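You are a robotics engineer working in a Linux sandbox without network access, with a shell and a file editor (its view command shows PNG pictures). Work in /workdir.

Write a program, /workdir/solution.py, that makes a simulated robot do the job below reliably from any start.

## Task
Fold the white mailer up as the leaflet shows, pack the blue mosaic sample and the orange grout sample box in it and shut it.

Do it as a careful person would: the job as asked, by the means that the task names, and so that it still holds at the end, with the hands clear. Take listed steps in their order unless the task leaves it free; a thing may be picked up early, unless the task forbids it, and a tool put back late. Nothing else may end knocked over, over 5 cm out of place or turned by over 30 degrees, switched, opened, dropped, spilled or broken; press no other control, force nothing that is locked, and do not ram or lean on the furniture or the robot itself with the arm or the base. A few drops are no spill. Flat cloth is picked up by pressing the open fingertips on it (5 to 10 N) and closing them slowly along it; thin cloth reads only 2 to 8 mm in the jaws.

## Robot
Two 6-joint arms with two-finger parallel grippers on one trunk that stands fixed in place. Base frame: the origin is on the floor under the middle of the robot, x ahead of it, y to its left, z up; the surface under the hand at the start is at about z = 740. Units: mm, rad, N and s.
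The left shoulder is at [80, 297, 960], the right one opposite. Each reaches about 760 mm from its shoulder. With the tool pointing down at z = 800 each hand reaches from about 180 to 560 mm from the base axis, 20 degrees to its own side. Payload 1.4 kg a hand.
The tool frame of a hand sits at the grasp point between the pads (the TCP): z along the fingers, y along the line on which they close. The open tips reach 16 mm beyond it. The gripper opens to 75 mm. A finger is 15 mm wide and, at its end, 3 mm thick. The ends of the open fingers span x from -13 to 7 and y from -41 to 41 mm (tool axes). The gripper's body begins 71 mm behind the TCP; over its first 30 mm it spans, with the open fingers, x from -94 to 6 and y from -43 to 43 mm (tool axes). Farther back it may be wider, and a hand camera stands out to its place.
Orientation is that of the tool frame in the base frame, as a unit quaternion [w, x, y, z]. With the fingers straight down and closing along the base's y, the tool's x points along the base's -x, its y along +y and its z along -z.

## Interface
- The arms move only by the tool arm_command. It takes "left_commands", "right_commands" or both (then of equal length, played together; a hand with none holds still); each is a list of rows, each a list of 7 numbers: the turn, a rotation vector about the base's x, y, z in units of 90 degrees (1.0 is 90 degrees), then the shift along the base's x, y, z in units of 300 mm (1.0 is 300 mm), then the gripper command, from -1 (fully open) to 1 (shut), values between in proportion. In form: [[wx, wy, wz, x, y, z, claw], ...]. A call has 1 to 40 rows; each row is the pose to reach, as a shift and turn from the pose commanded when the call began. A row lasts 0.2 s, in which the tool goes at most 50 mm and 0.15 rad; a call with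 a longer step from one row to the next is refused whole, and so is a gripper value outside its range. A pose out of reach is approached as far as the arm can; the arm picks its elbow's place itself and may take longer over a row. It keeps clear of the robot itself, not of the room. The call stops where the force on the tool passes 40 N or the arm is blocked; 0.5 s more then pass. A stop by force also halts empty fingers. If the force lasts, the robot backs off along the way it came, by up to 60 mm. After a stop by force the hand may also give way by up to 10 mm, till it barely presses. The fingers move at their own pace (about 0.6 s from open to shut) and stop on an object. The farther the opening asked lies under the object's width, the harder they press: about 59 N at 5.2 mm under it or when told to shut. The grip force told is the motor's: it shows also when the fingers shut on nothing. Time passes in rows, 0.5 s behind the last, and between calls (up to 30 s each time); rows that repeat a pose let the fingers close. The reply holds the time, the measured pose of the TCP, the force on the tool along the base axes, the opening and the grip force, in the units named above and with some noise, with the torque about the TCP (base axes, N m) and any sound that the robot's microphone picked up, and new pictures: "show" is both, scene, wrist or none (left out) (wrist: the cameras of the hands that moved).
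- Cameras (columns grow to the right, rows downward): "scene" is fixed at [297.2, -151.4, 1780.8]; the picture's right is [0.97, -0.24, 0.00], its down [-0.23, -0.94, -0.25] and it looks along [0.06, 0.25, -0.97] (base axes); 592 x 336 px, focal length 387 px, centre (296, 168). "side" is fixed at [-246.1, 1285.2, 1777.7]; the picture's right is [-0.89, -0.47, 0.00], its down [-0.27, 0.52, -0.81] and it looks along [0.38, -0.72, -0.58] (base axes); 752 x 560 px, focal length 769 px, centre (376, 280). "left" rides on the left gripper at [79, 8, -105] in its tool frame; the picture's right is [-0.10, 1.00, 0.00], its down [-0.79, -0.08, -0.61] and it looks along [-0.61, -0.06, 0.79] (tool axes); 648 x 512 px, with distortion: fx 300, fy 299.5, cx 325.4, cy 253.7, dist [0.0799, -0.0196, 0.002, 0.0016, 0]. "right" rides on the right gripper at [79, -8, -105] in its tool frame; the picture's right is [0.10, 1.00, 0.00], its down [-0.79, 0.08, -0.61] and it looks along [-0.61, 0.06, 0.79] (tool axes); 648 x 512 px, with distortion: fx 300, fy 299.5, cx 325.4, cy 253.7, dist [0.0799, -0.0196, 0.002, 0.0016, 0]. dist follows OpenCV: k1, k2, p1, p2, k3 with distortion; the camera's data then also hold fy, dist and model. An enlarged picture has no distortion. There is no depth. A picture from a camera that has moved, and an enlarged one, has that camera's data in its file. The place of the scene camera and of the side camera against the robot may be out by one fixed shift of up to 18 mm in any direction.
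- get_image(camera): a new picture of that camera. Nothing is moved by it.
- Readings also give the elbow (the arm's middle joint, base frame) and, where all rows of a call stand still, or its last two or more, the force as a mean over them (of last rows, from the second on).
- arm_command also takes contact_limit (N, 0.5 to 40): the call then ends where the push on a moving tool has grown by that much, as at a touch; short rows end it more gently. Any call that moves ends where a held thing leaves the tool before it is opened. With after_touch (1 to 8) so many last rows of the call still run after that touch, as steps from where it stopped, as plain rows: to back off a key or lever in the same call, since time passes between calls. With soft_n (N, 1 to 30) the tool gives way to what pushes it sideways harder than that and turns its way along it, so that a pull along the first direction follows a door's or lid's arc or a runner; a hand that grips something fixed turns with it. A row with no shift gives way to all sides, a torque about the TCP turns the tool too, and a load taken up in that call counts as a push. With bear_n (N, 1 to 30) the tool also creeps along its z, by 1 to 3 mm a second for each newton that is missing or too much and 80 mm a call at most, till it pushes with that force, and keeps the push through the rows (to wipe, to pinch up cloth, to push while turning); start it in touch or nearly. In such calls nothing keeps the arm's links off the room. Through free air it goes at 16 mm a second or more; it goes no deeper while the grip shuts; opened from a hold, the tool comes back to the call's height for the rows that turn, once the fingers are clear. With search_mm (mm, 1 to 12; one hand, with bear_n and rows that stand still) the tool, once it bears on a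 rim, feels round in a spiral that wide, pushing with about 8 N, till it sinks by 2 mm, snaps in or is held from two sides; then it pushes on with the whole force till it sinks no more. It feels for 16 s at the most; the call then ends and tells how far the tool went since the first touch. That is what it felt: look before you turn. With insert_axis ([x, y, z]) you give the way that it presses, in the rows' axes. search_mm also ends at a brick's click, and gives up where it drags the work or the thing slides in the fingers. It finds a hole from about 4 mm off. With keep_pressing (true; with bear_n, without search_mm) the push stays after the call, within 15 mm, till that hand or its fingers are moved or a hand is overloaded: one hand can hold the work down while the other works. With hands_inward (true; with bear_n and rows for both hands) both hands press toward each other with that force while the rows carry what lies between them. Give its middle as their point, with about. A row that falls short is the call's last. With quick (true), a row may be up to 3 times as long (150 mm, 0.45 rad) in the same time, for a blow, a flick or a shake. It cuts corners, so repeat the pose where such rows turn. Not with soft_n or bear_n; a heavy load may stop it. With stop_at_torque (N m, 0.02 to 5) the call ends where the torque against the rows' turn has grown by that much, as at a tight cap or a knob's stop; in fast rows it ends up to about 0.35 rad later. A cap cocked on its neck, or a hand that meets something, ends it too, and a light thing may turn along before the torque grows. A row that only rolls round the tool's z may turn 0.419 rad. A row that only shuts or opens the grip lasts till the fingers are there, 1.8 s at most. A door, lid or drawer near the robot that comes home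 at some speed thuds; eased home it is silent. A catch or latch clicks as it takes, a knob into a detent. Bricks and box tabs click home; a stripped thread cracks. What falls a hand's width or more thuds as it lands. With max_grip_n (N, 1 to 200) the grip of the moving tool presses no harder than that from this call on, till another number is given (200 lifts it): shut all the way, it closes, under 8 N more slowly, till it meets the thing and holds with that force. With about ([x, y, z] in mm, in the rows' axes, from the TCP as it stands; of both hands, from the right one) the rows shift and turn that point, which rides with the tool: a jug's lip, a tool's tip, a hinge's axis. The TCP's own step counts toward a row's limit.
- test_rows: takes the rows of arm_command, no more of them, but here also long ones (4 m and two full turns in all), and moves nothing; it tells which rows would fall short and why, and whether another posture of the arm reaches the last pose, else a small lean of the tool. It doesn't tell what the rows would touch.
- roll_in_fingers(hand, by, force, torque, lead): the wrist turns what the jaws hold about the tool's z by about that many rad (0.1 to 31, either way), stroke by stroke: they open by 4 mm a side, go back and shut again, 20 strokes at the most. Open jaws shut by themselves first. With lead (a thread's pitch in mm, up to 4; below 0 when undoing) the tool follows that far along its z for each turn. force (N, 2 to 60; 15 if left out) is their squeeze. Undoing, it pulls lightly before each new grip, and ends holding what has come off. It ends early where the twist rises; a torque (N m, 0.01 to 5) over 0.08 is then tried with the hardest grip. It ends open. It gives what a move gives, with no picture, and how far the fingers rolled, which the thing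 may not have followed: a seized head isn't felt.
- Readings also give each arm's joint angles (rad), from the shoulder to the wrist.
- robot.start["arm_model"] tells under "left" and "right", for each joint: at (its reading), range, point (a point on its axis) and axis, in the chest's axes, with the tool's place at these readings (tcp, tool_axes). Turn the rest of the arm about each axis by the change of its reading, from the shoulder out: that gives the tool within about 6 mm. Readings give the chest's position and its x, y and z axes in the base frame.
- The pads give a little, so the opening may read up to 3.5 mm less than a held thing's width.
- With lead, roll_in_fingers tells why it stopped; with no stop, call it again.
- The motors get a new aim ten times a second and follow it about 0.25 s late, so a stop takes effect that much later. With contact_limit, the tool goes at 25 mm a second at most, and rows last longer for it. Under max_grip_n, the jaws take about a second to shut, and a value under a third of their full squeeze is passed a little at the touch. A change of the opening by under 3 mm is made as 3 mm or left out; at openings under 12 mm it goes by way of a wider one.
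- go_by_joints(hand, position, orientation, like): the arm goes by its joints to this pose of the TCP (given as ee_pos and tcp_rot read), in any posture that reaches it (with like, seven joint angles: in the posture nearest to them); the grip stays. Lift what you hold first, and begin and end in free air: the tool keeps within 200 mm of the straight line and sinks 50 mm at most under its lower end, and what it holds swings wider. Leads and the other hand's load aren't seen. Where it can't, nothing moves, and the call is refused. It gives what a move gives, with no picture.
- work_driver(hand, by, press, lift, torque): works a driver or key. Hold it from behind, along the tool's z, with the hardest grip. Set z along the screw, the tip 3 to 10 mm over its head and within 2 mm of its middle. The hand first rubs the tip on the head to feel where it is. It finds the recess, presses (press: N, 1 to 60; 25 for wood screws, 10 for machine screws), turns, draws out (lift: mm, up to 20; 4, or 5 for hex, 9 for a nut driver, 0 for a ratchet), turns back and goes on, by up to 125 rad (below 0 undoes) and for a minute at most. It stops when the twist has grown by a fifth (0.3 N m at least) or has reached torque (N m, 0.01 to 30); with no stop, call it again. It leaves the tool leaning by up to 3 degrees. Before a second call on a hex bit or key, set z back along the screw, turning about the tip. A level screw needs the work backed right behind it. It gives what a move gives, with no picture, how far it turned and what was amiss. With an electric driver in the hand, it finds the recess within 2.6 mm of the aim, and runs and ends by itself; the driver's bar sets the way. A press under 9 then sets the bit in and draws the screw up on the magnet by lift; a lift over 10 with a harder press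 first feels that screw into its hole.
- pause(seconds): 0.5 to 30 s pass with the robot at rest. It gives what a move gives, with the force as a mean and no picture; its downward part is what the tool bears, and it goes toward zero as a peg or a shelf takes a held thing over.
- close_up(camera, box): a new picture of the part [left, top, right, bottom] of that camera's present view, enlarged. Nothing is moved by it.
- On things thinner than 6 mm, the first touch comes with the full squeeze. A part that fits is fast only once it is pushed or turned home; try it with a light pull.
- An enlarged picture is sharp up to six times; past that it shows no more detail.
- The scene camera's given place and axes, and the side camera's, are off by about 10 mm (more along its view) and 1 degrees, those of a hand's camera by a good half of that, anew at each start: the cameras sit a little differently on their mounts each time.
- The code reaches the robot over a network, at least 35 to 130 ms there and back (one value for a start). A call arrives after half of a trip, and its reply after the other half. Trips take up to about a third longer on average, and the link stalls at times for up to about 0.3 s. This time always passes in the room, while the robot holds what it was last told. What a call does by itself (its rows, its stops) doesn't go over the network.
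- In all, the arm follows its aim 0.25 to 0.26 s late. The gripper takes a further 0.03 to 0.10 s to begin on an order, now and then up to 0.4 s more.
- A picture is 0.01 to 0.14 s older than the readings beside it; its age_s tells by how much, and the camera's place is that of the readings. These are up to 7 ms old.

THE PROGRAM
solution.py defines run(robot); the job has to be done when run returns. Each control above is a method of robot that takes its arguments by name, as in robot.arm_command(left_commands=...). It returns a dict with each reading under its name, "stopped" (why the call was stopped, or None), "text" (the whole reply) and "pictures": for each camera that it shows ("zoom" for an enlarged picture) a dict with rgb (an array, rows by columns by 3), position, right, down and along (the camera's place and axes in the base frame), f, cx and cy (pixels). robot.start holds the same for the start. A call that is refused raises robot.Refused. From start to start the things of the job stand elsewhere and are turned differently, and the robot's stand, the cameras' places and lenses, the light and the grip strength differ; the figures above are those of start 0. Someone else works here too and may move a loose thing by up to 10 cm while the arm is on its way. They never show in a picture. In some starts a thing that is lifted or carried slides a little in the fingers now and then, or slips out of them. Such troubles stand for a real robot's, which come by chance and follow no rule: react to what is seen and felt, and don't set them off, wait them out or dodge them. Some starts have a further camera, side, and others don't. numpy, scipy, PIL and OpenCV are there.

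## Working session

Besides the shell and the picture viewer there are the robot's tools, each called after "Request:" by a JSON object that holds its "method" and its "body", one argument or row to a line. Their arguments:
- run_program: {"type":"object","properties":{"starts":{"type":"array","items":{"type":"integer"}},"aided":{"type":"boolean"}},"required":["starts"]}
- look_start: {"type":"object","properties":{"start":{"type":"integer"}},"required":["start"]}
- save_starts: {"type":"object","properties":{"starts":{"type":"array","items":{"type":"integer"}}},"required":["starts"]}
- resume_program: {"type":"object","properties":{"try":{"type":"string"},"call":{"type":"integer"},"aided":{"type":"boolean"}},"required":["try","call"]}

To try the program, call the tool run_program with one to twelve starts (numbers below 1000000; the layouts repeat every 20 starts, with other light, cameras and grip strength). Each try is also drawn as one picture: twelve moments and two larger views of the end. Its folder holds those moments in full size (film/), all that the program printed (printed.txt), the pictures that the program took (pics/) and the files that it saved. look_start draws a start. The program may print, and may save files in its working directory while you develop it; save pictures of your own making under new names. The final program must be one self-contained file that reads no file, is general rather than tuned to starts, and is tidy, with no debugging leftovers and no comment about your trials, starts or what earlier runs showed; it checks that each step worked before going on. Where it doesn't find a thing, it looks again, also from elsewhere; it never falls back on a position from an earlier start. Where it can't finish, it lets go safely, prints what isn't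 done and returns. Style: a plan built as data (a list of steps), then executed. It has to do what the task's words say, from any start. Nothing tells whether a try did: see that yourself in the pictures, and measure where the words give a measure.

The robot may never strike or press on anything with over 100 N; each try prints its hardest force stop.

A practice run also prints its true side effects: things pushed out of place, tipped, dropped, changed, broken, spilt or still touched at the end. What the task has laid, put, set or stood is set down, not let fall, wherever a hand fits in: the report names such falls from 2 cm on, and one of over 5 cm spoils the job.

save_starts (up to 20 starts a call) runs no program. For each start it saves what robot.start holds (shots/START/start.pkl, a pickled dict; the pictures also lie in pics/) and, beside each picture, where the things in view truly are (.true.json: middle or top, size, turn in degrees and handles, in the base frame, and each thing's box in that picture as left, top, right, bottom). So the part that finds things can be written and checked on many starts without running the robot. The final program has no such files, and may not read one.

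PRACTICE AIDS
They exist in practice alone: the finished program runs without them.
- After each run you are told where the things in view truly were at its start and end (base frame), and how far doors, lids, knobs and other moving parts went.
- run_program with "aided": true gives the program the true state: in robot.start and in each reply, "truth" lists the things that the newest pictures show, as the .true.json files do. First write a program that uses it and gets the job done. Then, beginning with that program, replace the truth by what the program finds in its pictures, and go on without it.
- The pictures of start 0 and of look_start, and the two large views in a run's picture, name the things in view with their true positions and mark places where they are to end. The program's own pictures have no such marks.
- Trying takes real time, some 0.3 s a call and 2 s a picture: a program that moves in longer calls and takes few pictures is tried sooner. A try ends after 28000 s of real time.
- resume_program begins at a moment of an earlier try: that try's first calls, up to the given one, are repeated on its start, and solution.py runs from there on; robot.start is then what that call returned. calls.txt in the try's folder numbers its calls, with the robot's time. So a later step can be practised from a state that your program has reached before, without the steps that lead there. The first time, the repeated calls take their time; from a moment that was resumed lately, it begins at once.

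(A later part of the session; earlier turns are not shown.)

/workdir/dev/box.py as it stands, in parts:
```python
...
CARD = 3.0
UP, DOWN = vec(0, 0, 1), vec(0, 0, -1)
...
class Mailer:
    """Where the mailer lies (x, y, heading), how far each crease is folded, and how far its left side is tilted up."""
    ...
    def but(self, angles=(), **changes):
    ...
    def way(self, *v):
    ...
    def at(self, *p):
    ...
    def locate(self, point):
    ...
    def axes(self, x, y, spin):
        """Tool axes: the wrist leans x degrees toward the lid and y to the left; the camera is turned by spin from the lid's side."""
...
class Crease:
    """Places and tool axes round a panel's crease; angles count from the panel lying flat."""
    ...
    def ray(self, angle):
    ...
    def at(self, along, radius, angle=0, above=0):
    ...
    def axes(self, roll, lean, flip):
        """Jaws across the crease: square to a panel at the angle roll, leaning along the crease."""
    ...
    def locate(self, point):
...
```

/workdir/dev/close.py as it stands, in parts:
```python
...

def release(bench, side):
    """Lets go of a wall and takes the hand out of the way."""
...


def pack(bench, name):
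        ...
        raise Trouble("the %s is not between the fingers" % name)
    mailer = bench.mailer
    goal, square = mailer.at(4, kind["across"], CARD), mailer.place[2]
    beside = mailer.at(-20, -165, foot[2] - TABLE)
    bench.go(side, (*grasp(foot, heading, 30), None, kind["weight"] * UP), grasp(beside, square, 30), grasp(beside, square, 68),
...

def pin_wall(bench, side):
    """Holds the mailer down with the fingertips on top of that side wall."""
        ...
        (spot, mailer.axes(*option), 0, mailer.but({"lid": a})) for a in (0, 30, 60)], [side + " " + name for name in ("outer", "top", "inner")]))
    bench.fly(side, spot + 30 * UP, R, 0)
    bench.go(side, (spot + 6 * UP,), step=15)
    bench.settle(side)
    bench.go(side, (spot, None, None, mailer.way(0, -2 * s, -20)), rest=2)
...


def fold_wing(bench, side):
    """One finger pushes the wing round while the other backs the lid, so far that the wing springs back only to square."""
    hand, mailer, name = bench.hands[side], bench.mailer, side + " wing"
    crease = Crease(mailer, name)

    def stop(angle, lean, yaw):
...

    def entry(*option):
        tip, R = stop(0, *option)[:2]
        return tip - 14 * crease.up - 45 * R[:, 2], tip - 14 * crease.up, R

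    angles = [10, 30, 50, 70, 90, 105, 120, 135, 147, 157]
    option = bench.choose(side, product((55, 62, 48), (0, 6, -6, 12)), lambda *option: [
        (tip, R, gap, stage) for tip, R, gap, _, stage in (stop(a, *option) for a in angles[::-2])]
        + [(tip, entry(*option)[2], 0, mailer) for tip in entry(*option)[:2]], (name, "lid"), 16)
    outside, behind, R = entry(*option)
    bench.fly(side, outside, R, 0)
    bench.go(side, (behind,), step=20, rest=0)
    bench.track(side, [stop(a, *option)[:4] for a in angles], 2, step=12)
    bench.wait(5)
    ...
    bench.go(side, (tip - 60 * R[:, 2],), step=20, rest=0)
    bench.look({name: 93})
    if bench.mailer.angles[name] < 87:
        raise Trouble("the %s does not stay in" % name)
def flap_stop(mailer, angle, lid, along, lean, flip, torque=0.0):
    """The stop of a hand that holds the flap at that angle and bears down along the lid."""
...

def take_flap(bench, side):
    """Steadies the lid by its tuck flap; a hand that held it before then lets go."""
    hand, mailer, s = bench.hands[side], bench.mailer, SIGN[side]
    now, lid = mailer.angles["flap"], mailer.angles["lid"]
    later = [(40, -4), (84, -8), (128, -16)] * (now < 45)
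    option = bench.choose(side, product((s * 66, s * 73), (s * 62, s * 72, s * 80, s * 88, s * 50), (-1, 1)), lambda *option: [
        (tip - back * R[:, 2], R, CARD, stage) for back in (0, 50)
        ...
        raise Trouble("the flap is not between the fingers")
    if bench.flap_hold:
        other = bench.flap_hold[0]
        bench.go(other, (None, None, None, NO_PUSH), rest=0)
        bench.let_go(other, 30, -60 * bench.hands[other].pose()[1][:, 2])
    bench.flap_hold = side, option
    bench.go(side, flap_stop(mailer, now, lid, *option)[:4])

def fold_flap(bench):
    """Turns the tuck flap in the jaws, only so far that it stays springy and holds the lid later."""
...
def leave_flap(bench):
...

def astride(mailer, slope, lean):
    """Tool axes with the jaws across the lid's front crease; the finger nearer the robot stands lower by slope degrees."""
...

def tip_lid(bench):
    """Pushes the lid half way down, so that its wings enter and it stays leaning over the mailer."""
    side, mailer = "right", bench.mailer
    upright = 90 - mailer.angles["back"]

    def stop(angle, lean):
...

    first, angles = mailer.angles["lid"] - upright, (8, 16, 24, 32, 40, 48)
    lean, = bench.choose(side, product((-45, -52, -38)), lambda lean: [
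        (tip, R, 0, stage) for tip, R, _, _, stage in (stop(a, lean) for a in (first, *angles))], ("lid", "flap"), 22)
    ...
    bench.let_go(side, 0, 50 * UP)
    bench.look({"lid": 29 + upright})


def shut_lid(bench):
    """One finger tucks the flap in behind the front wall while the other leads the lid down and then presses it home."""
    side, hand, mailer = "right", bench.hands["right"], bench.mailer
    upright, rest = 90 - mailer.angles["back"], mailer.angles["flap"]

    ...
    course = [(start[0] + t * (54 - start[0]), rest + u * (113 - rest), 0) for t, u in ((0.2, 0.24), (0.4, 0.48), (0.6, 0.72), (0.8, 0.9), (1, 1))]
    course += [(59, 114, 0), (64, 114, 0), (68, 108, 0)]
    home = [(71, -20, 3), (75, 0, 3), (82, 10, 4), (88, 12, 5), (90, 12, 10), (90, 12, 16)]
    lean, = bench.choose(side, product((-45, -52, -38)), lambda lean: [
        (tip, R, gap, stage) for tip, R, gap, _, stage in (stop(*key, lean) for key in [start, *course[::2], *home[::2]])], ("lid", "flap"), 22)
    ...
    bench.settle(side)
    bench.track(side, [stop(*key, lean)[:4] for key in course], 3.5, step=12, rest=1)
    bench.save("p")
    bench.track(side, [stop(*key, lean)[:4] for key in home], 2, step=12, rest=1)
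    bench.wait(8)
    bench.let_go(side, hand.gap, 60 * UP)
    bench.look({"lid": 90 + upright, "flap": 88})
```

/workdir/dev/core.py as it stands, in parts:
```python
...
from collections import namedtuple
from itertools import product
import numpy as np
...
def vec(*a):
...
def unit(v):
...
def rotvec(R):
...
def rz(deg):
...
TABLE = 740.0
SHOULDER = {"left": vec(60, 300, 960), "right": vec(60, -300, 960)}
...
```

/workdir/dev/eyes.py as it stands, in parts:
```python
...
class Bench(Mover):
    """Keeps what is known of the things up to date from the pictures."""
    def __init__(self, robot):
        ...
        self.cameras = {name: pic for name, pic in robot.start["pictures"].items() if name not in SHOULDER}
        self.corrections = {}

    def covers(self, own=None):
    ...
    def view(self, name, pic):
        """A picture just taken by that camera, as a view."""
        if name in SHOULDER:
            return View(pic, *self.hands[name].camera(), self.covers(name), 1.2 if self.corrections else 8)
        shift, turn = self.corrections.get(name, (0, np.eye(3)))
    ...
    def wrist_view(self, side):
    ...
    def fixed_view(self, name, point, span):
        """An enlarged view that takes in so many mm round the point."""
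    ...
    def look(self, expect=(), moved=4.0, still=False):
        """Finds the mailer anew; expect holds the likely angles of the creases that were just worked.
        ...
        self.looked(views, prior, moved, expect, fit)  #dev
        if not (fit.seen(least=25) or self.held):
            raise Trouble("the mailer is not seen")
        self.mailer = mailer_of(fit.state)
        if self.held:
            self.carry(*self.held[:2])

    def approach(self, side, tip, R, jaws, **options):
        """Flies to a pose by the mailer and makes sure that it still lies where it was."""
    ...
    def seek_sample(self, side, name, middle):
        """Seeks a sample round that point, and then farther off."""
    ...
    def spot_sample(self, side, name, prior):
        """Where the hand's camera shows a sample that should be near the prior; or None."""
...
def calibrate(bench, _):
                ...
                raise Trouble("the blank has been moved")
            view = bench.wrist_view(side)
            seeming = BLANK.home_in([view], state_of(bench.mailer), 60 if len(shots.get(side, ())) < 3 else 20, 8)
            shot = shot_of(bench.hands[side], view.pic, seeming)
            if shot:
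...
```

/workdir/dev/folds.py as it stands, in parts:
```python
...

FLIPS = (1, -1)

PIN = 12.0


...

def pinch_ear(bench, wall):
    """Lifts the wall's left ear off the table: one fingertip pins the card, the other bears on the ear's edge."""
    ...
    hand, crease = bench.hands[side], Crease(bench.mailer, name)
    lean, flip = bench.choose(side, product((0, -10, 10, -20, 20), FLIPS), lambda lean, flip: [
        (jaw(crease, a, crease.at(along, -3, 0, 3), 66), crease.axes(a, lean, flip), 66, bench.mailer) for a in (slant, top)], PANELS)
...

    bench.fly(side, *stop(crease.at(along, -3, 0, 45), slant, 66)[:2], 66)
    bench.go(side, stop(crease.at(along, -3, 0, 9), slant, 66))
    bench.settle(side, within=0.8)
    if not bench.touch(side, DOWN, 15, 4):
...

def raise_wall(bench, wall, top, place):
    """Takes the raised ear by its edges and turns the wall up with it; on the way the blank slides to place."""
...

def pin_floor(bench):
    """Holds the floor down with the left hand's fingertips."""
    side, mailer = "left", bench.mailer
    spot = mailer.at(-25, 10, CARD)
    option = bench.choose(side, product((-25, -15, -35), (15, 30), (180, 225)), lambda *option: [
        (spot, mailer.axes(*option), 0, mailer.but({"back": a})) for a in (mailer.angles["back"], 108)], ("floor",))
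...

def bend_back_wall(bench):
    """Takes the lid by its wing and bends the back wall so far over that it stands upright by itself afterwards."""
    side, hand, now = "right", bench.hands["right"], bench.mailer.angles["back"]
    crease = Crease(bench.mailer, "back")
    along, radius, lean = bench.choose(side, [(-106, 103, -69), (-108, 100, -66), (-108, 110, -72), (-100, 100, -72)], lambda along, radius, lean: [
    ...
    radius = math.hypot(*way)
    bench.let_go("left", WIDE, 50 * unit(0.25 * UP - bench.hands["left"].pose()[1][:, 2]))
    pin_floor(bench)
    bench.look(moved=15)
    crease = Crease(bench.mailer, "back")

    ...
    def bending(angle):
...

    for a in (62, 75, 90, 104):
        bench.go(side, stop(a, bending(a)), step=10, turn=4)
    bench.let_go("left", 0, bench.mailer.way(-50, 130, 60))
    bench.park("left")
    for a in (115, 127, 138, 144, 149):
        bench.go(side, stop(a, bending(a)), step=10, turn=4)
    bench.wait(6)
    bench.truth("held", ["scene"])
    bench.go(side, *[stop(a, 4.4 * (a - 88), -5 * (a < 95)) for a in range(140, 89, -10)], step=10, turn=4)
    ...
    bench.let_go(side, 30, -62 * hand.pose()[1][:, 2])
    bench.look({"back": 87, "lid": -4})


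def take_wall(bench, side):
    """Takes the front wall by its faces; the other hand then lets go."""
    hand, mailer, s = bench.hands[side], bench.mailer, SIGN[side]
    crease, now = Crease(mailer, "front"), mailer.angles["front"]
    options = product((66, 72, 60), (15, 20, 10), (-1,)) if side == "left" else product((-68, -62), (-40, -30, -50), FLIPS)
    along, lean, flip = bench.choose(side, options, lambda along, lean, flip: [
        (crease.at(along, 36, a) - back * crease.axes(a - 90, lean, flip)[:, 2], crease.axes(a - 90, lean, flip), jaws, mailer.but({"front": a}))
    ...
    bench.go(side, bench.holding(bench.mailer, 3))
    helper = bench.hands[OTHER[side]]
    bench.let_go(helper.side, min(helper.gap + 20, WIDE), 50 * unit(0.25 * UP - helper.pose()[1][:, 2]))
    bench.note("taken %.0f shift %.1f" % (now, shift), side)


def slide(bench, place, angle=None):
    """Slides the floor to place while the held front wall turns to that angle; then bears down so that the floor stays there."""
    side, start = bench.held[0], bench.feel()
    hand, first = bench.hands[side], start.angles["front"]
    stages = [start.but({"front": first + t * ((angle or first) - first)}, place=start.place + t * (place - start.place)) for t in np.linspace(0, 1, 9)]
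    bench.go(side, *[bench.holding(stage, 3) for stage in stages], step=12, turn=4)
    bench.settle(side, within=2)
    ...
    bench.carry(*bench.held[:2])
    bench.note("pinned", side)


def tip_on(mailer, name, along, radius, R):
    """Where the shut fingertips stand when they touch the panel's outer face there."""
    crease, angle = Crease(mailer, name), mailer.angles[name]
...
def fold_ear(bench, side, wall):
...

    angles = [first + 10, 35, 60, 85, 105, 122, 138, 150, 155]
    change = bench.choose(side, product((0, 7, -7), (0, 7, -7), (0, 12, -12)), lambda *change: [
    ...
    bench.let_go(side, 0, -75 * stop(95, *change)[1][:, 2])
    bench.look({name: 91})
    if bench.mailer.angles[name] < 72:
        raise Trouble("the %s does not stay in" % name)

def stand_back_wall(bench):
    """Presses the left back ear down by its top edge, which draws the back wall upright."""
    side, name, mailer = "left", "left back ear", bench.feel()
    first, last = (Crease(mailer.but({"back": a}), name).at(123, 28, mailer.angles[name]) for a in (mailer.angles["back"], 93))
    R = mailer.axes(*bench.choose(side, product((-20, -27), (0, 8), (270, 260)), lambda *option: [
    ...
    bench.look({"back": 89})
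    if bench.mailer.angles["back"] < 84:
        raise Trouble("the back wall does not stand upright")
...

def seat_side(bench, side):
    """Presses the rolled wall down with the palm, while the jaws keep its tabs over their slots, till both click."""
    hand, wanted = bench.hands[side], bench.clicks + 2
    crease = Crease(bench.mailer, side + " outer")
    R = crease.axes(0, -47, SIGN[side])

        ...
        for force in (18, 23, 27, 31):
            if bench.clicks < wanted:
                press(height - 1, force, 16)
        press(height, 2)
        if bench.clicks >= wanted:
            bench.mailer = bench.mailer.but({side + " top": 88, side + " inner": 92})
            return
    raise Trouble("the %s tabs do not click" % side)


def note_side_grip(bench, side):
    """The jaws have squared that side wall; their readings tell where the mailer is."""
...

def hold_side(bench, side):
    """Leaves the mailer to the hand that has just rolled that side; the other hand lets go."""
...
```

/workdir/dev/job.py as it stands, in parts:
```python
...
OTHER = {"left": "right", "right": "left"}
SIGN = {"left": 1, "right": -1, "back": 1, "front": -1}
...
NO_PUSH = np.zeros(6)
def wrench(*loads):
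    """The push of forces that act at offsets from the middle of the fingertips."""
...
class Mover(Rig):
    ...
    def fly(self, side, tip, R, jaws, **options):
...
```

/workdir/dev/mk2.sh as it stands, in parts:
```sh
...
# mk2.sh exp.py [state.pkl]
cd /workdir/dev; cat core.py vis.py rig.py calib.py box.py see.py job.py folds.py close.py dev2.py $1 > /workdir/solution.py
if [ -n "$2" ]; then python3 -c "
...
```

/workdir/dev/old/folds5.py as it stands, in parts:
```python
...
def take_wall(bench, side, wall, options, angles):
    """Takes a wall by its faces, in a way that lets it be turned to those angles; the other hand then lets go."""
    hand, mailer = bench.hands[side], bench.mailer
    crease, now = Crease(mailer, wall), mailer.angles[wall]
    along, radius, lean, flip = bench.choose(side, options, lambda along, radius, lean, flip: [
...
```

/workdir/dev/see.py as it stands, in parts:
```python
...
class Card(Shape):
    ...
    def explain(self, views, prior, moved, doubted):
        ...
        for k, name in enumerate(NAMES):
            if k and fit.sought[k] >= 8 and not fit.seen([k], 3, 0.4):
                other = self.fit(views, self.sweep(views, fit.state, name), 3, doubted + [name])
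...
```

```bash
cd /workdir/dev; cat > /tmp/ed.py <<'E'
def sub(f,a,b,n=1):
    s=open(f).read(); assert s.count(a)>=1,(f,a); s=s.replace(a,b) if n==0 else s.replace(a,b,n); open(f,'w').write(s)
def between(f,a,b,new):
    s=open(f).read(); i=s.index(a); j=s.index(b,i+1) if b else len(s); open(f,'w').write(s[:i]+new+s[j:])
E
python3 - <<'E'
exec(open('/tmp/ed.py').read())
import re
sub('core.py','from itertools','from contextlib import suppress\nfrom itertools')
sub('see.py','''            if k and fit.sought[k] >= 8 and not fit.seen([k], 3, 0.4):''','''            if k and (fit.sought[k] >= 8 or name in doubted) and not fit.seen([k], 5, 0.4):''')
f='eyes.py'
sub(f,'self.covers(name), 1.2 if self.corrections else 8)','self.covers(name), 1.2)')
sub(f,'''        self.corrections = {}
''','''        self.corrections, self.attempt = {}, 0
''')
sub(f,'''        if not (fit.seen(least=25) or self.held):
            raise Trouble("the mailer is not seen")
        self.mailer = mailer_of(fit.state)
        if self.held:
            self.carry(*self.held[:2])
''','''        self.mailer = mailer_of(fit.state if fit.seen(least=25) else prior)
        if self.held:
            self.carry(*self.held[:2])
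        elif free and not fit.seen(least=25):
            raise Trouble("the mailer is not seen")
''')
sub(f,'''            view = bench.wrist_view(side)
            seeming''','''            view = bench.wrist_view(side)
            view.doubt = 8
            seeming''')
f='folds.py'
sub(f,'''FLIPS = (1, -1)

PIN = 12.0
''','''FLIPS = (1, -1)
PIN = 12.0
''')
between(f,'def pinch_ear','    lean, flip = bench.choose','''def pinch_ear(bench, side, wall):
    """Lifts the wall's ear off the table: one fingertip pins the card, the other bears on the ear's edge."""
    name, along, slant, top = "%s %s ear" % (side, wall), 90 * SIGN[wall], -2.5, 34
    hand, crease, behind = bench.hands[side], Crease(bench.mailer, name), (-3, -1.5, -4.5)[bench.attempt % 3]
    if bench.mailer.angles[name] > 9:
        return
''')
sub(f,'''    bench.fly(side, *stop(crease.at(along, -3, 0, 45), slant, 66)[:2], 66)
    bench.go(side, stop(crease.at(along, -3, 0, 9), slant, 66))
''','''    bench.approach(side, *stop(crease.at(along, behind, 0, 45), slant, 66)[:2], 66, max_grip_n=200)
    crease = Crease(bench.mailer, name)
    bench.go(side, stop(crease.at(along, behind, 0, 9), slant, 66))
''')
between(f,'def raise_wall','def pin_floor','''def raise_wall(bench, side, wall, top, place):
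    """Takes the raised ear by its edges and turns the wall up with it; on the way the blank slides to place."""
    pinch_ear(bench, side, wall)
    hand, along, slant, start = bench.hands[side], 127 * SIGN[side], -3.0, bench.mailer
    now, far = max(0, start.angles[wall]), max(0, place[0] - start.place[0]) * (wall == "back")
    carry = 22 + far / 7
    share = [(slant, 0), (12, 0), (22, 0.3 if far > 40 else 0), (carry + 1, 1), (top, 1)]
    course = [(a, np.interp(a, *zip(*share))) for a in np.arange(slant, 22, 4)]
    course += [(np.interp(t, [s for _, s in share[2:4]], [22, carry + 1]), t) for t in np.linspace(share[2][1], 1, 8)]
    course += [(a, 1) for a in np.linspace(carry + 1, top, 8)[1:]]
    course = [(now + slant, 0)] + [(a, t) for a, t in course if a > now + slant + 1]

    def stage(roll, t):
        mailer = start.but({wall: roll - slant}, place=start.place + t * (place - start.place))
        return Crease(mailer, wall), mailer

    def poses(lean, flip):
        for roll, t in course[::-4] + course[:1]:
            crease, mailer = stage(roll, t)
            yield crease.at(along, 33, roll - slant, 3), crease.axes(roll, lean, flip), 56, mailer

    lean, flip = bench.choose(side, product((0, 10, -10, 20, -20), FLIPS), poses,
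                              (wall, "%s %s ear" % (side, wall), side + " outer", side + " wing"))
    crease = Crease(start, wall)
    bench.approach(side, crease.at(along, 32, now, 55), crease.axes(now + slant, lean, flip), 70)
    start, crease = bench.mailer, Crease(bench.mailer, wall)
    bench.go(side, (crease.at(along, 32, now, 9), crease.axes(now + slant, lean, flip)))
    bench.settle(side)
    if not bench.touch(side, -crease.ray(now + 90), 15, 4):
        raise Trouble("the blank was not felt")
    height = (hand.pose()[0] - crease.origin) @ crease.ray(now + 90)
    bench.go(side, (crease.at(along, 32.5, now, height), crease.axes(now + slant, lean, flip), 0, 3 * DOWN), rest=3, max_grip_n=50)
    bench.note("edge grip", side)
    if not 51 < hand.gap < 58.5:
        raise Trouble("the ear is not between the fingers")
    radius, height = ((hand.pose()[0] - crease.origin) @ crease.ray(now + a) for a in (0, 90))
    stops = []
    for roll, t in course[1:]:
        crease, _ = stage(roll, t)
        stops.append((crease.at(along, radius, roll - slant, height), crease.axes(roll, lean, flip), None,
                      wrench((-30 * crease.ray(roll), (1.5 + 4 * max(0, roll - carry) / 40) * DOWN))))
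    bench.go(side, *stops, step=8, turn=3)
    bench.settle(side, within=2)
    bench.note("raised", side)
    bench.mailer = stage(top, 1)[1]
    bench.look({wall: top + 2}, 12)
    if bench.mailer.angles[wall] < 0.8 * top:
        raise Trouble("the %s wall did not come up" % wall)


''')
sub(f,'''def pin_floor(bench):
    """Holds the floor down with the left hand's fingertips."""
    side, mailer = "left", bench.mailer
    spot = mailer.at(-25, 10, CARD)
''','''def stand_off(bench, side):
    """The hand lets go of what it may hold and backs off a little."""
    hand = bench.hands[side]
    if not hand.is_free():
        bench.let_go(side, min(hand.gap + 20, WIDE), 50 * unit(0.25 * UP - hand.pose()[1][:, 2]))
    bench.forget(side)


def pin_floor(bench, side):
    """Holds the floor down with the fingertips."""
    mailer = bench.mailer
    spot = mailer.at(-25, 10, CARD)
''')
sub(f,'def bend_back_wall(bench):','def bend_back_wall(bench, side):')
sub(f,'''    side, hand, now = "right", bench.hands["right"], bench.mailer.angles["back"]
''','''    hand, helper, now = bench.hands[side], OTHER[side], bench.mailer.angles["back"]
''')
sub(f,'''    bench.let_go("left", WIDE, 50 * unit(0.25 * UP - bench.hands["left"].pose()[1][:, 2]))
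    pin_floor(bench)
    bench.look(moved=15)
''','''    stand_off(bench, helper)
    pin_floor(bench, helper)
    bench.look({"back": now - 3}, 8)
''')
sub(f,'''    for a in (62, 75, 90, 104):
        bench.go(side, stop(a, bending(a)), step=10, turn=4)
    bench.let_go("left", 0, bench.mailer.way(-50, 130, 60))
    bench.park("left")
    for a in (115, 127, 138, 144, 149):
        bench.go(side, stop(a, bending(a)), step=10, turn=4)
    bench.wait(6)
''','''    def bend(*angles):
        for angle in (a for a in angles if a > now):
            bench.go(side, stop(angle, bending(angle)), step=10, turn=4)

    bend(62, 75, 90, 104)
    bench.let_go(helper, 0, bench.mailer.way(-50, 130, 60))
    bench.park(helper)
    bend(115, 127, 138)
    with suppress(Trouble):
        bend(144, 149)
        bench.wait(6)
''')
sub(f,'''    bench.look({"back": 87, "lid": -4})
''','''    bench.mailer = bench.mailer.but({"left back ear": -18, "right back ear": -18})
    bench.look({"back": 87, "lid": -2}, 6)
    if bench.mailer.angles["back"] < 79:
        raise Trouble("the back wall does not stay up")
''')
sub(f,'''def take_wall(bench, side):
    """Takes the front wall by its faces; the other hand then lets go."""
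    hand, mailer, s = bench.hands[side], bench.mailer, SIGN[side]
''','''def take_wall(bench, side, place=None):
    """Takes the front wall over by its faces and stands it upright, with the floor at place."""
    hand, mailer = bench.hands[side], bench.mailer
''')
sub(f,'''    options = product((66, 72, 60), (15, 20, 10), (-1,)) if side == "left" else product((-68, -62), (-40, -30, -50), FLIPS)
    along, lean, flip = bench.choose(side, options, lambda''','''    along, lean, flip = bench.choose(side, product((-68, -62), (-40, -30, -50), FLIPS), lambda''')
sub(f,'''    helper = bench.hands[OTHER[side]]
    bench.let_go(helper.side, min(helper.gap + 20, WIDE), 50 * unit(0.25 * UP - helper.pose()[1][:, 2]))
    bench.note("taken %.0f shift %.1f" % (now, shift), side)
''','''    stand_off(bench, OTHER[side])
    bench.note("taken %.0f shift %.1f" % (now, shift), side)
    slide(bench, side, place or bench.mailer.place, 89)
''')
sub(f,'''def slide(bench, place, angle=None):''','''def slide(bench, side, place, angle=None):''')
sub(f,'''    side, start = bench.held[0], bench.feel()
    hand, first = bench.hands[side], start.angles["front"]
''','''    start = bench.feel()
    hand, first = bench.hands[side], start.angles["front"]
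''')
sub(f,'''    bench.feel()
    bench.carry(*bench.held[:2])
    bench.note("pinned", side)
''','''    bench.note("pinned", side)
    bench.look()
    if hand.gap < 1 or np.linalg.norm((bench.mailer.place - place) * (1, 1, 2)) > 30:
        raise Trouble("the mailer did not slide along")
''')
sub(f,'''    angles = [first + 10, 35, 60, 85, 105, 122, 138, 150, 155]''','''    angles = [first + 10] + [a for a in (35, 60, 85, 105, 122, 138, 150, 155) if a > first + 15]''')
sub(f,'''    bench.look({name: 91})
''','''    bench.look({name: 91, "back": 82} if name == "left back ear" else {name: 91})
''')
sub(f,'''def stand_back_wall(bench):
    """Presses the left back ear down by its top edge, which draws the back wall upright."""
    side, name, mailer = "left", "left back ear", bench.feel()
''','''def stand_back_wall(bench, side):
    """Presses the folded back ear down by its top edge, which draws the back wall upright."""
    name, mailer = side + " back ear", bench.feel()
''')
sub(f,'["back"] < 84:','["back"] < 82:')
between(f,'def seat_side','    crease = Crease(bench.mailer, side + " outer")\n    R = crease.axes(0, -47','''def seat_side(bench, side, wanted):
    """Presses the rolled wall down with the palm, while the jaws keep its tabs over their slots, till so many tabs have clicked."""
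    hand = bench.hands[side]
''')
sub(f,'if bench.clicks < wanted:\n                press','if bench.clicks < wanted or force < 25:\n                press')
sub(f,'''        if bench.clicks >= wanted:
            bench.mailer = bench.mailer.but({side + " top": 88, side + " inner": 92})
            return
    raise Trouble("the %s tabs do not click" % side)
''','''        if bench.clicks >= wanted:
            break
    bench.mailer = bench.mailer.but({"front": 89, "back": 89, side + " top": 88, side + " inner": 92,
                                     side + " front ear": 90, side + " back ear": 90})
''')
between(f,'def hold_side',None,'''def straddle(bench, side):
    """Brings the open jaws down over a standing side wall."""
    crease = Crease(bench.mailer, side + " outer")
    R = crease.axes(0, -22, SIGN[side])
    bench.approach(side, crease.at(-6, -3.4, 0, 30) - 60 * R[:, 2], R, 36)
    bench.go(side, (Crease(bench.mailer, side + " outer").at(-6, -3.4, 0, 30),), step=15)
    bench.settle(side)


def take_side(bench, side):
    """Takes a finished side wall from above."""
    straddle(bench, side)
    bench.go(side, (None, None, 0), rest=4, max_grip_n=200)
    if not 5 < bench.hands[side].gap < 13:
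        raise Trouble("the %s wall is not between the fingers" % side)
    note_side_grip(bench, side)


def fold_side(bench, side, clicks):
    """Folds a side wall up and over its ears and locks it; the hand stays astride it."""
    angles = bench.mailer.angles
    standing = angles[side + " outer"] > 80 and angles[side + " top"] + angles[side + " inner"] > 165
    (straddle if standing else roll_side)(bench, side)
    seat_side(bench, side, clicks)
    if bench.clicks < clicks and not standing:
        raise Trouble("the %s tabs do not click" % side)


def hold_side(bench, side):
    """Leaves the mailer to the hand that has just folded that side; the other hand lets go."""
    hand, helper = bench.hands[side], bench.hands[OTHER[side]]
    crease = Crease(bench.mailer, side + " outer")
    if bench.is_parked(side):
        straddle(bench, side)
    bench.go(side, (crease.at(-6, crease.locate(hand.pose()[0])[1], 0, 23), crease.axes(0, -29, SIGN[side]), 15, NO_PUSH),
             step=10, turn=4, max_grip_n=200)
    bench.go(side, (None, None, 0), rest=3)
    if not 5 < hand.gap < 13:
        raise Trouble("the %s wall is not between the fingers" % side)
    release(bench, helper.side)
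    note_side_grip(bench, side)


def release(bench, side):
    """Lets go of a wall and takes the hand out of the way."""
    hand = bench.hands[side]
    if not bench.is_parked(side):
        bench.go(side, (*hand.pose(), None, NO_PUSH), rest=0, max_grip_n=200)
        bench.let_go(side, 28, 80 * unit(0.7 * UP - hand.pose()[1][:, 2]))
    bench.forget(side)
''')
f='close.py'
between(f,'def release','def pin_wall','''LEAN = -25


def grasp(state, heading, lift=0.0, offset=(-8, 6.5)):
    """The pose of a hand that holds a sample, which lies as in state, by its long sides."""
    spot = Mailer((*state[:2], heading))
    return spot.at(offset[0], 0, state[3] - TABLE + offset[1] + lift), spot.axes(LEAN, 0, 180)


def is_packed(bench, name):
    """Whether the sample lies on its part of the floor, clear of the tuck flap and the wings."""
    kind, state = SAMPLES[name], bench.samples[name]
    x, y, z = bench.mailer.locate(state[[0, 1, 3]])
    reach = np.abs(rz(state[2] - bench.mailer.place[2])) @ kind.size / 2
    return x - reach[0] > -60 and x + reach[0] < 67 and abs(y - kind.across) < 15 and z < 12


def pick(bench, side, name):
    """Takes a sample by its long sides; returns the heading at which the hand holds it."""
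    hand, kind, state = bench.hands[side], SAMPLES[name], bench.samples[name]
    headings = sorted(((state[2] + 90) % 180 - 90 + k for k in (0, 180, -180)), key=lambda a: abs(a - 60))
    heading, = bench.choose(side, product(headings), lambda a: [(*grasp(state, a, 50), WIDE, bench.mailer)], (), 5)
    bench.fly(side, *grasp(state, heading, 60), WIDE)
    seen = bench.spot_sample(side, name, state)
    if seen is None:
        raise Trouble("the %s is not where it was" % name)
    bench.samples[name], heading = seen, heading + seen[2] - state[2]
    bench.go(side, grasp(seen, heading, 22), step=20)
    bench.settle(side)
    bench.go(side, grasp(seen, heading), step=8)
    bench.settle(side)
    bench.go(side, (None, None, 0), rest=5, max_grip_n=kind.grip)
    bench.note("sample grip", side)
    if abs(hand.gap - kind.size[1]) > 5:
        raise Trouble("the %s is not between the fingers" % name)
    bench.load = side, name
    return heading


def pack(bench, side, name):
    """Carries a sample low up to the mailer, lifts it over the wall and sets it down on the floor."""
    hand, kind = bench.hands[side], SAMPLES[name]

    def spot(x, y, z):
        return vec(*bench.mailer.at(x, y, 0)[:2], bench.mailer.place[2], TABLE + z)

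    def carry(*states, lift=0.0, step=25):
        try:
            bench.go(side, *[(*grasp(state, state[2], lift, offset), None, kind.weight * UP) for state in states], step=step, tries=0)
        finally:
            tip, R = hand.pose()
            ahead = unit(-R[:, 0] * (1, 1, 0))
            bench.samples[name] = vec(*(tip - offset[0] * ahead)[:2], math.degrees(math.atan2(ahead[1], ahead[0])), tip[2] - offset[1])
        if abs(hand.gap - kind.size[1]) > 6:
            raise Trouble("the %s has slipped out" % name)

    offset = vec(-8, 6.5)
    if not bench.load:
        if bench.attempt:
            bench.seek_sample(side, name, vec(*bench.samples[name][:2], TABLE + 8))
        if is_packed(bench, name):
            return
        heading = pick(bench, side, name)
        bench.samples[name][2] = heading
    x, y, heading, height = bench.samples[name]
    if bench.mailer.locate(vec(x, y, 0))[1] < -150:
        carry(vec(x, y, heading, height + 30), spot(-20, -165, height - TABLE + 30), spot(-20, -165, 80))
    else:
        carry(vec(x, y, heading, TABLE + 80))
    bench.look(still=True)
    carry(spot(-20, kind.across, 80), spot(4, kind.across, 77))
    seen = bench.spot_sample(side, name, bench.samples[name])
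    if seen is not None:
        slid = bench.samples[name] - seen
        offset += slid[:2] @ bench.mailer.way(1, 0, 0)[:2], np.clip(slid[3], 0, 8) * (slid[3] > 3)
        carry(spot(4, kind.across, 77))
    bench.settle(side)
    bench.note("over the box %s" % offset, side); bench.truth("over", ["scene"])
    goal = spot(4, kind.across, CARD)
    carry(goal, lift=10, step=15)
    bench.settle(side)
    bench.go(side, (*grasp(goal, goal[2], -0.5, offset), None, NO_PUSH), step=4, rest=2)
    bench.note("set down", side)
    bench.let_go(side, kind.size[1] + 12, bench.mailer.way(-12, 0, 85))
    bench.forget(side)
    seen = bench.spot_sample(side, name, goal)
    bench.look()
    bench.samples[name] = goal if seen is None else seen
    if seen is None or not is_packed(bench, name):
        raise Trouble("the %s does not lie in its place" % name)


''')
sub(f,'''    bench.fly(side, spot + 30 * UP, R, 0)
    bench.go(side, (spot + 6 * UP,), step=15)
''','''    bench.approach(side, spot + 30 * UP, R, 0)
    spot = bench.mailer.at(0, s * 100, 67)
    bench.go(side, (spot + 6 * UP,), step=15)
''')
sub(f,'''    hand, mailer, name = bench.hands[side], bench.mailer, side + " wing"
    crease = Crease(mailer, name)
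''','''    mailer, name = bench.mailer, side + " wing"
    crease, first = Crease(mailer, name), mailer.angles[name]
''')
between(f,'    def entry(*option):','    bench.go(side, (behind,), step=20, rest=0)\n    bench.track(side, [stop(a, *option)','''    def entry(*option):
        tip, R, gap = stop(first, *option)[:3]
        tip = tip - (6 if gap else 14) * crease.ray(first + 90)
        return tip - (60 if gap else 45) * R[:, 2], tip, R, gap and gap + 16

    angles = [a for a in (10, 30, 50, 70, 90, 105, 120, 135, 147, 157) if a > first + 3]
    option = bench.choose(side, product((55, 62, 48), (0, 6, -6, 12)), lambda *option: [
        (tip, R, gap, stage) for tip, R, gap, _, stage in (stop(a, *option) for a in angles[::-2])]
        + [(tip, *entry(*option)[2:], mailer) for tip in entry(*option)[:2]], (name, "lid"), 16)
    outside, behind, R, gap = entry(*option)
    bench.fly(side, outside, R, gap, max_grip_n=200)
''')
sub(f,'''    bench.look({name: 93})
    if bench.mailer.angles[name] < 87:''','''    bench.look({name: 95})
    if bench.mailer.angles[name] < 86:''')
sub(f,'''def take_flap(bench, side):
    """Steadies the lid by its tuck flap; a hand that held it before then lets go."""''','''def take_flap(bench, side, later=()):
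    """Steadies the lid by its tuck flap, with room to turn to the later (flap, lid) angles; a hand that held it before lets go."""''')
sub(f,'''    later = [(40, -4), (84, -8), (128, -16)] * (now < 45)
''','')
sub(f,'''    if bench.flap_hold:
        other = bench.flap_hold[0]
        bench.go(other, (None, None, None, NO_PUSH), rest=0)
        bench.let_go(other, 30, -60 * bench.hands[other].pose()[1][:, 2])
''','''    if bench.flap_hold:
        leave_flap(bench, OTHER[side])
''')
between(f,'def fold_flap','def astride','''def leave_flap(bench, side):
    if bench.flap_hold:
        bench.go(side, (None, None, None, NO_PUSH), rest=0)
        bench.let_go(side, 30, -60 * bench.hands[side].pose()[1][:, 2])
        bench.forget(side)


def fold_flap(bench, side):
    """Turns the tuck flap in the jaws, only so far that it stays springy and holds the lid later."""
    mailer = bench.mailer
    spring, angles = Crease(mailer, "flap").stiffness, [a for a in range(8, 129, 20) if a > mailer.angles["flap"]]
    take_flap(bench, side, [(a, -a / 8) for a in angles[::-2]])
    option = bench.flap_hold[1]
    bench.go(side, *[flap_stop(mailer, a, -a / 8, *option, spring * (17 + 0.4 * a))[:4] for a in angles], step=12, turn=5)
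    bench.wait(6)
    bench.note("flap", side); bench.truth("flap", ["scene"])
    bench.go(side, *[flap_stop(mailer, a, (60 - a) / 6, *option, spring * (a - 75))[:4] for a in (105, 90, 75)], step=12, turn=5)
    leave_flap(bench, side)
    bench.look({"flap": 75, "lid": -2})
    if bench.mailer.angles["flap"] < 62:
        raise Trouble("the flap does not stay folded")


''')
sub(f,'def tip_lid(bench):','def tip_lid(bench, side):')
sub(f,'''    side, mailer = "right", bench.mailer
    upright = 90 - mailer.angles["back"]
''','''    mailer = bench.mailer
    upright = 90 - mailer.angles["back"]
''')
sub(f,'''    first, angles = mailer.angles["lid"] - upright, (8, 16, 24, 32, 40, 48)
''','''    first = mailer.angles["lid"] - upright
    angles = [a for a in (8, 16, 24, 32, 40) if a > first] + [48]
''')
sub(f,'''    bench.look({"lid": 29 + upright})
''','''    bench.look({"lid": 26 + upright})
    if bench.mailer.angles["lid"] - upright < 15:
        raise Trouble("the lid does not lean over the mailer")
''')
sub(f,'def shut_lid(bench):','def shut_lid(bench, side):')
sub(f,'''    side, hand, mailer = "right", bench.hands["right"], bench.mailer
''','''    hand, mailer = bench.hands[side], bench.mailer
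''')
sub(f,'''    course += [(59, 114, 0), (64, 114, 0), (68, 108, 0)]
    home = [(71, -20, 3), (75, 0, 3), (82, 10, 4), (88, 12, 5), (90, 12, 10), (90, 12, 16)]
''','''    course += [(59, 114, 0), (64, 114, 0), (68, 108, 0), (71, -20, 3), (75, 0, 3)]
    home = [(82, 10, 4), (88, 12, 5), (90, 12, 10), (90, 12, 16)]
    if start[0] > 70:
        start, course, home = (min(start[0], 88), 10, 3), [], [key for key in home if key[0] >= min(start[0], 90)]
''')
sub(f,'''    bench.track(side, [stop(*key, lean)[:4] for key in course], 3.5, step=12, rest=1)
    bench.save("p")
    bench.track(side, [stop(*key, lean)[:4] for key in home], 2, step=12, rest=1)
''','''    bench.track(side, [stop(*key, lean)[:4] for key in course[:-2]], 3.5, step=12, rest=1)
    bench.track(side, [stop(*key, lean)[:4] for key in course[-2:] + home], 2, step=12, rest=1)
''')
sub(f,'''    bench.look({"lid": 90 + upright, "flap": 88})
''','''    bench.look({"lid": 90 + upright})
    if bench.mailer.angles["lid"] - upright < 84:
        raise Trouble("the lid does not stay shut")
''')
for f in('folds.py','close.py'):
    s=open(f).read(); s=re.sub(r'(?m)^(\s*bench\.(?:note|truth)\(.*\))$',r'\1  #dev',s); open(f,'w').write(s)
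E
cat > plan.py <<'E'


# ---------------------------------------------------------------- the plan

# hold: the hand that steadies the mailer during the step, and how it takes hold again should it have lost it.
Step = namedtuple("Step", "text hand action args hold", defaults=((), None))
BY_FRONT, BY_SIDE, BY_PIN = ("right", take_wall), ("left", take_side), ("left", pin_wall)
BLUE, ORANGE = SAMPLES

# Places are (x, y, heading) of the mailer's floor, chosen so that the hands reach what comes next.
PLAN = [
    Step("find the flat mailer", "left", calibrate),
    Step("find the samples", "right", find_samples),
    Step("lift a back ear", "left", pinch_ear, ("back",)),
    Step("raise the back wall", "left", raise_wall, ("back", 56, (446, 260, -13))),
    Step("crease the back wall", "right", bend_back_wall),
    Step("lift a front ear", "left", pinch_ear, ("front",)),
    Step("raise the front wall", "left", raise_wall, ("front", 42, (400, 235, 10))),
    Step("hold the front wall upright", "right", take_wall, ((400, 225, 0),)),
    Step("fold the left back ear in", "left", fold_ear, ("back",), BY_FRONT),
    Step("fold the left front ear in", "left", fold_ear, ("front",), BY_FRONT),
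    Step("stand the back wall upright", "left", stand_back_wall, (), BY_FRONT),
    Step("fold and lock the left side", "left", fold_side, (2,), BY_FRONT),
    Step("hold the left side", "left", hold_side),
    Step("turn the right ears to the right hand", "left", slide, ((395, 255, -2),), BY_SIDE),
    Step("fold the right back ear in", "right", fold_ear, ("back",), BY_SIDE),
    Step("fold the right front ear in", "right", fold_ear, ("front",), BY_SIDE),
    Step("turn the right side to the right hand", "left", slide, ((400, 235, 17),), BY_SIDE),
    Step("fold and lock the right side", "right", fold_side, (4,), BY_SIDE),
    Step("let go of the right side", "right", release),
    Step("slide the mailer to the samples", "left", slide, ((366, 98, 14),), BY_SIDE),
    Step("let go of the left side", "left", release),
    Step("pack the " + BLUE, "right", pack, (BLUE,)),
    Step("pack the " + ORANGE, "right", pack, (ORANGE,)),
    Step("hold the left side", "left", take_side),
    Step("bring the tuck flap within reach", "left", slide, ((400, 215, 10),), BY_SIDE),
    Step("fold the tuck flap", "right", fold_flap, (), BY_SIDE),
    Step("bring the wings within reach", "left", slide, ((374, 100, 5),), BY_SIDE),
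    Step("steady the lid from the right", "right", take_flap, (), BY_SIDE),
    Step("let go of the left side", "left", release),
    Step("fold the left wing", "left", fold_wing, (), ("right", take_flap)),
    Step("steady the lid from the left", "left", take_flap),
    Step("fold the right wing", "right", fold_wing, (), ("left", take_flap)),
    Step("let go of the lid", "left", leave_flap),
    Step("hold the mailer down", "left", pin_wall),
    Step("lead the wings in", "right", tip_lid, (), BY_PIN),
    Step("tuck the flap in and shut the lid", "right", shut_lid, (), BY_PIN),
]
ATTEMPTS = 4


def recover(bench, step):
    """After a trouble: frees the working hand, unless it still carries something, and looks how things stand."""
    hand = bench.hands[step.hand]
    if hand.gap > 1 and not hand.is_free() and (bench.load or step.hold and step.hold[0] == step.hand):
        bench.anchor(step.hand)
    else:
        bench.withdraw(step.hand)
    if bench.corrections:
        bench.look(moved=10)


def prepare(bench, step):
    """Sees that the mailer is held as the step needs it and that an idle hand is out of the way."""
    if step.hold:
        side, take = step.hold
        if bench.hands[side].is_free() or (bench.hands[side].gap < 1 and take is not pin_wall):
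            for each in SHOULDER:
                bench.withdraw(each)
            bench.look(moved=10)
            take(bench, side)
    if bench.hands[OTHER[step.hand]].is_free():
        bench.park(OTHER[step.hand])


def perform(bench, step):
    """Tries a step a few times; returns whether it worked."""
    for bench.attempt in range(ATTEMPTS):
        try:
            if bench.attempt:
                recover(bench, step)
            prepare(bench, step)
            step.action(bench, step.hand, *step.args)
            return True
        except Trouble as trouble:
            print("%s: %s" % (step.text, trouble))
    return False


def run(robot):
    bench, left = Bench(robot), list(PLAN)
    try:
        while left and perform(bench, left[0]):
            del left[0]
    finally:
        for side in sorted(SHOULDER, key=lambda side: not bench.hands[side].is_free()):
            with suppress(Trouble):
                bench.withdraw(side)
        print("Not done: " + "; ".join(step.text for step in left) if left else "The mailer is folded, packed and shut.")
E
cat > dev3.py <<'E'


import pickle, base64, zlib, builtins, traceback, time
np.set_printoptions(precision=1,suppress=True,linewidth=190)
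def print(*a,**k):
    with open('out.txt','a') as f: builtins.print(*a,file=f)
KEYS={'front wall':'front','back wall':'back','lid':'lid','tuck flap':'flap','lid flap':'flap','flap':'flap'}
for _s in('left','right'): KEYS.update({_s+' front ear':_s+' front ear',_s+' back ear':_s+' back ear',_s+' outer wall':_s+' outer',_s+' wall top':_s+' top',_s+' inner wall':_s+' inner',_s+' lid wing':_s+' wing'})
def abbr(k): return ''.join(w[0] for w in k.split()).upper()+('l' if k=='flap' else '')
def jpg(pic): return {**pic,'rgb':cv2.imencode('.png',pic['rgb'])[1]}
class Dev(Bench):
    n=0; verbose=False; bias=None; k=0
    def call(s,name,**a):
        r=Rig.call(s,name,**a); s.n+=1; s.now=r.get('t') or getattr(s,'now',0)
        if name in('arm_command','pause'):
            s.T={}
            odd=[l[:150] for l in r['text'].split('\n') if l and not l.startswith(('left_','right_','t:','chest','left joints','right joints','stops so far'))]
            if odd: print('TEXT',s.n,odd)
        s.T={**getattr(s,'T',{}),**{t['name']:t for t in r.get('truth',[])}}
        return r
    def choose(s,side,*a,**k):
        o=Bench.choose(s,side,*a,**k); print('   choose',side,'%.0f'%s.chosen[0],s.chosen[1:]); return o
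    def note(s,tag,side):
        x=s.hands[side]; p,R=x.pose(); B=rz(s.mailer.place[2])
        print(s.n,'  ',tag,side[0],'tip',B.T@(p-s.mailer.at(0,0,0)),'err',B.T@(p-x.goal[0]),'rot',np.degrees(B.T@rotvec(R@x.goal[1].T)),'F',B.T@x.felt(),'gap',x.gap,'grip',x.grip)
    def peek(s,tag,side):
        if s.verbose: s.note(tag,side); s.truth('',['scene'])
    def true(s):
        T=getattr(s,'T',{}); ang={KEYS.get(n[13:],n):t['now'] for n,t in T.items() if 'now' in t and n[13:] in KEYS}; m=T.get('white mailer')
        if not m: return None,ang
        place=vec(*m['centre'][:2],m['yaw']+90)
        if s.bias is None and s.corrections: s.bias=s.mailer.place-place; s.pivot=place[:2].copy(); print('BIAS',s.bias)
        if s.bias is None: return place,ang
        return vec(*s.toframe(vec(*place[:2],0))[:2],place[2]+s.bias[2]),ang
    def toframe(s,p):
        o=vec(*s.pivot,0); return o+vec(*s.bias[:2],0)+rz(s.bias[2])@(vec(*p)-o)
    def truth(s,tag='',cams=None):
        if 'MOCK' in globals() or 'truth' not in s.reply and 'truth' not in s.robot.start: return
        s.fixed_view('scene',s.mailer.at(30,0,70),430); place,ang=s.true(); m=s.T.get('white mailer')
        was=getattr(s,'was',{}); print(s.n,'   T',tag,'' if place is None else (place-s.mailer.place,m['tilt']),' '.join('%s=%.1f'%(abbr(k),v) for k,v in sorted(ang.items()) if abs(v-was.get(k,0))>1.5)); s.was={**was,**ang}
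    def looked(s,views,prior,moved,expect,fit):
        place,ang=s.true(); m=mailer_of(fit.state); was=getattr(s,'was',{})
        print(s.n,'t=%.0f look'%s.now,len(views),'%d/%d'%(fit.found.sum(),fit.sought.sum()),m.place,'err',None if place is None else m.place-place,'dbt %.1f'%fit.doubt[:2].max(),
              ' '.join('%s=%.0f(%s)'%(abbr(k),m.angles[k],'%.0f'%ang[k] if k in ang else '?')+('~%.0f'%fit.doubt[slot(k)] if k in expect else '') for k in NAMES[1:] if k in expect or abs(m.angles[k]-ang.get(k,m.angles[k]))>3.5 or abs(m.angles[k]-prior[slot(k)])>5))
        s.was={**was,**ang}; s.dump('look',views,prior=prior,moved=moved,expect=dict(expect),state=fit.state,true=(place,ang))
    def dump(s,tag,views,**d):
        pickle.dump(dict(views=[(jpg(v.pic),v.eye,v.axes,np.column_stack([v.centres+v.eye,v.radii]),v.doubt) for v in views],mailer=state_of(s.mailer),**d),open('%s_%03d.pkl'%(tag,s.n),'wb'))
    def spotted(s,name,views,prior,fit):
        t=s.T.get(name); e=None
        if t and s.bias is not None: p=s.toframe(t['centre']); e=vec(*(fit.state[:2]-p[:2]),(fit.state[2]-t['yaw']-s.bias[2]+90)%180-90,fit.state[3]-p[2]+SAMPLES[name].size[2]/2)
        print(s.n,'   spot',name[:4],'%d/%d'%(fit.found.sum(),fit.sought.sum()),fit.state,'err',e,t and t['tilt']); s.dump('spot',views,name=name,prior=prior,state=fit.state,err=e)
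    def shot(s,side,shot,check):
        if not shot: print(s.n,'no shot',side)
    def save(s):
        d={k:v for k,v in s.__dict__.items() if k not in('robot','reply','hands','T','mailer','cameras')}; blank=lambda p:{**p,'rgb':p['rgb'].shape}
        d['hands']={h:{**x.__dict__,'pic':blank(x.pic)} for h,x in s.hands.items()}; d['mailer']=state_of(s.mailer); d['cameras']={k:blank(v) for k,v in s.cameras.items()}
        pickle.dump(d,open('state_%02d.pkl'%s.k,'wb'))
def restore(robot,d):
    g=Dev.__new__(Dev); g.__dict__.update(d); g.robot=robot; g.reply=robot.start; g.mailer=mailer_of(d['mailer']); full=lambda p:{**p,'rgb':np.zeros(p['rgb'],np.uint8)}
    g.cameras={k:full(v) for k,v in d['cameras'].items()}; g.hands={}
    for h,v in d['hands'].items():
        x=Hand.__new__(Hand); x.__dict__.update(v); x.pic=full(x.pic); g.hands[h]=x
    return g
UNTIL=99; VERBOSE=()
def run(robot):
    if 'STATE' in globals():
        g=restore(robot,pickle.loads(zlib.decompress(base64.b64decode(STATE))))
        if 'MOCK' not in globals():
            was={h:x.q for h,x in g.hands.items()}; g.wait(0.5)
            off=max(np.abs(x.q-was[h]).max() for h,x in g.hands.items()); print('resume off %.3f'%off); assert off<0.04
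    else: g=Dev(robot)
    try:
        while g.k<min(len(PLAN),UNTIL):
            g.save(); print('STEP',g.k,PLAN[g.k].text,'call',g.n); g.verbose=g.k in VERBOSE
            if not perform(g,PLAN[g.k]): print('FAILED',g.k); break
            if g.k==0 and 'MOCK' not in globals(): print('misfit',*['%.2f'%x.misfit for x in g.hands.values()],{k:(v[0],np.degrees(rotvec(v[1]))) for k,v in g.corrections.items()},'leaflet %.0f'%g.leaflet)
            g.k+=1
        g.save()
        if g.k<UNTIL:
            for side in sorted(SHOULDER,key=lambda side: not g.hands[side].is_free()): g.withdraw(side)
            g.truth('end'); print('END',g.k,'t=%.0f'%g.now,'cpu %.0f'%time.process_time())
    except Exception as e: print(traceback.format_exc()[-700:])
E
cat > mk3.sh <<'E'
#!/bin/bash
# mk3.sh 'extra python line' [state.pkl]
cd /workdir/dev; cat core.py vis.py rig.py calib.py box.py see.py job.py eyes.py folds.py close.py plan.py dev3.py > /workdir/solution.py; echo "$1" >> /workdir/solution.py
if [ -n "$2" ]; then python3 -c "
import sys,base64,zlib,pickle
b=open('$2','rb').read(); print('resume at call',pickle.loads(b)['n'],file=sys.stderr); print('STATE=%r'%base64.b64encode(zlib.compress(b)))" >> /workdir/solution.py; fi
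python3 -m py_compile /workdir/solution.py
E
cat > final.sh <<'E'
#!/bin/bash
cd /workdir/dev; cat head.py core.py vis.py rig.py calib.py box.py see.py job.py eyes.py folds.py close.py plan.py | grep -v '#dev$' > /workdir/solution.py; python3 -m py_compile /workdir/solution.py
E
cat > head.py <<'E'
"""Folds a flat mailer into a box, packs two samples in it and shuts it."""
E
chmod +x mk3.sh final.sh; ./mk3.sh ''; python3 -m pyflakes ../solution.py 2>&1 | head
```

```text
python3.13: No module named pyflakes
```

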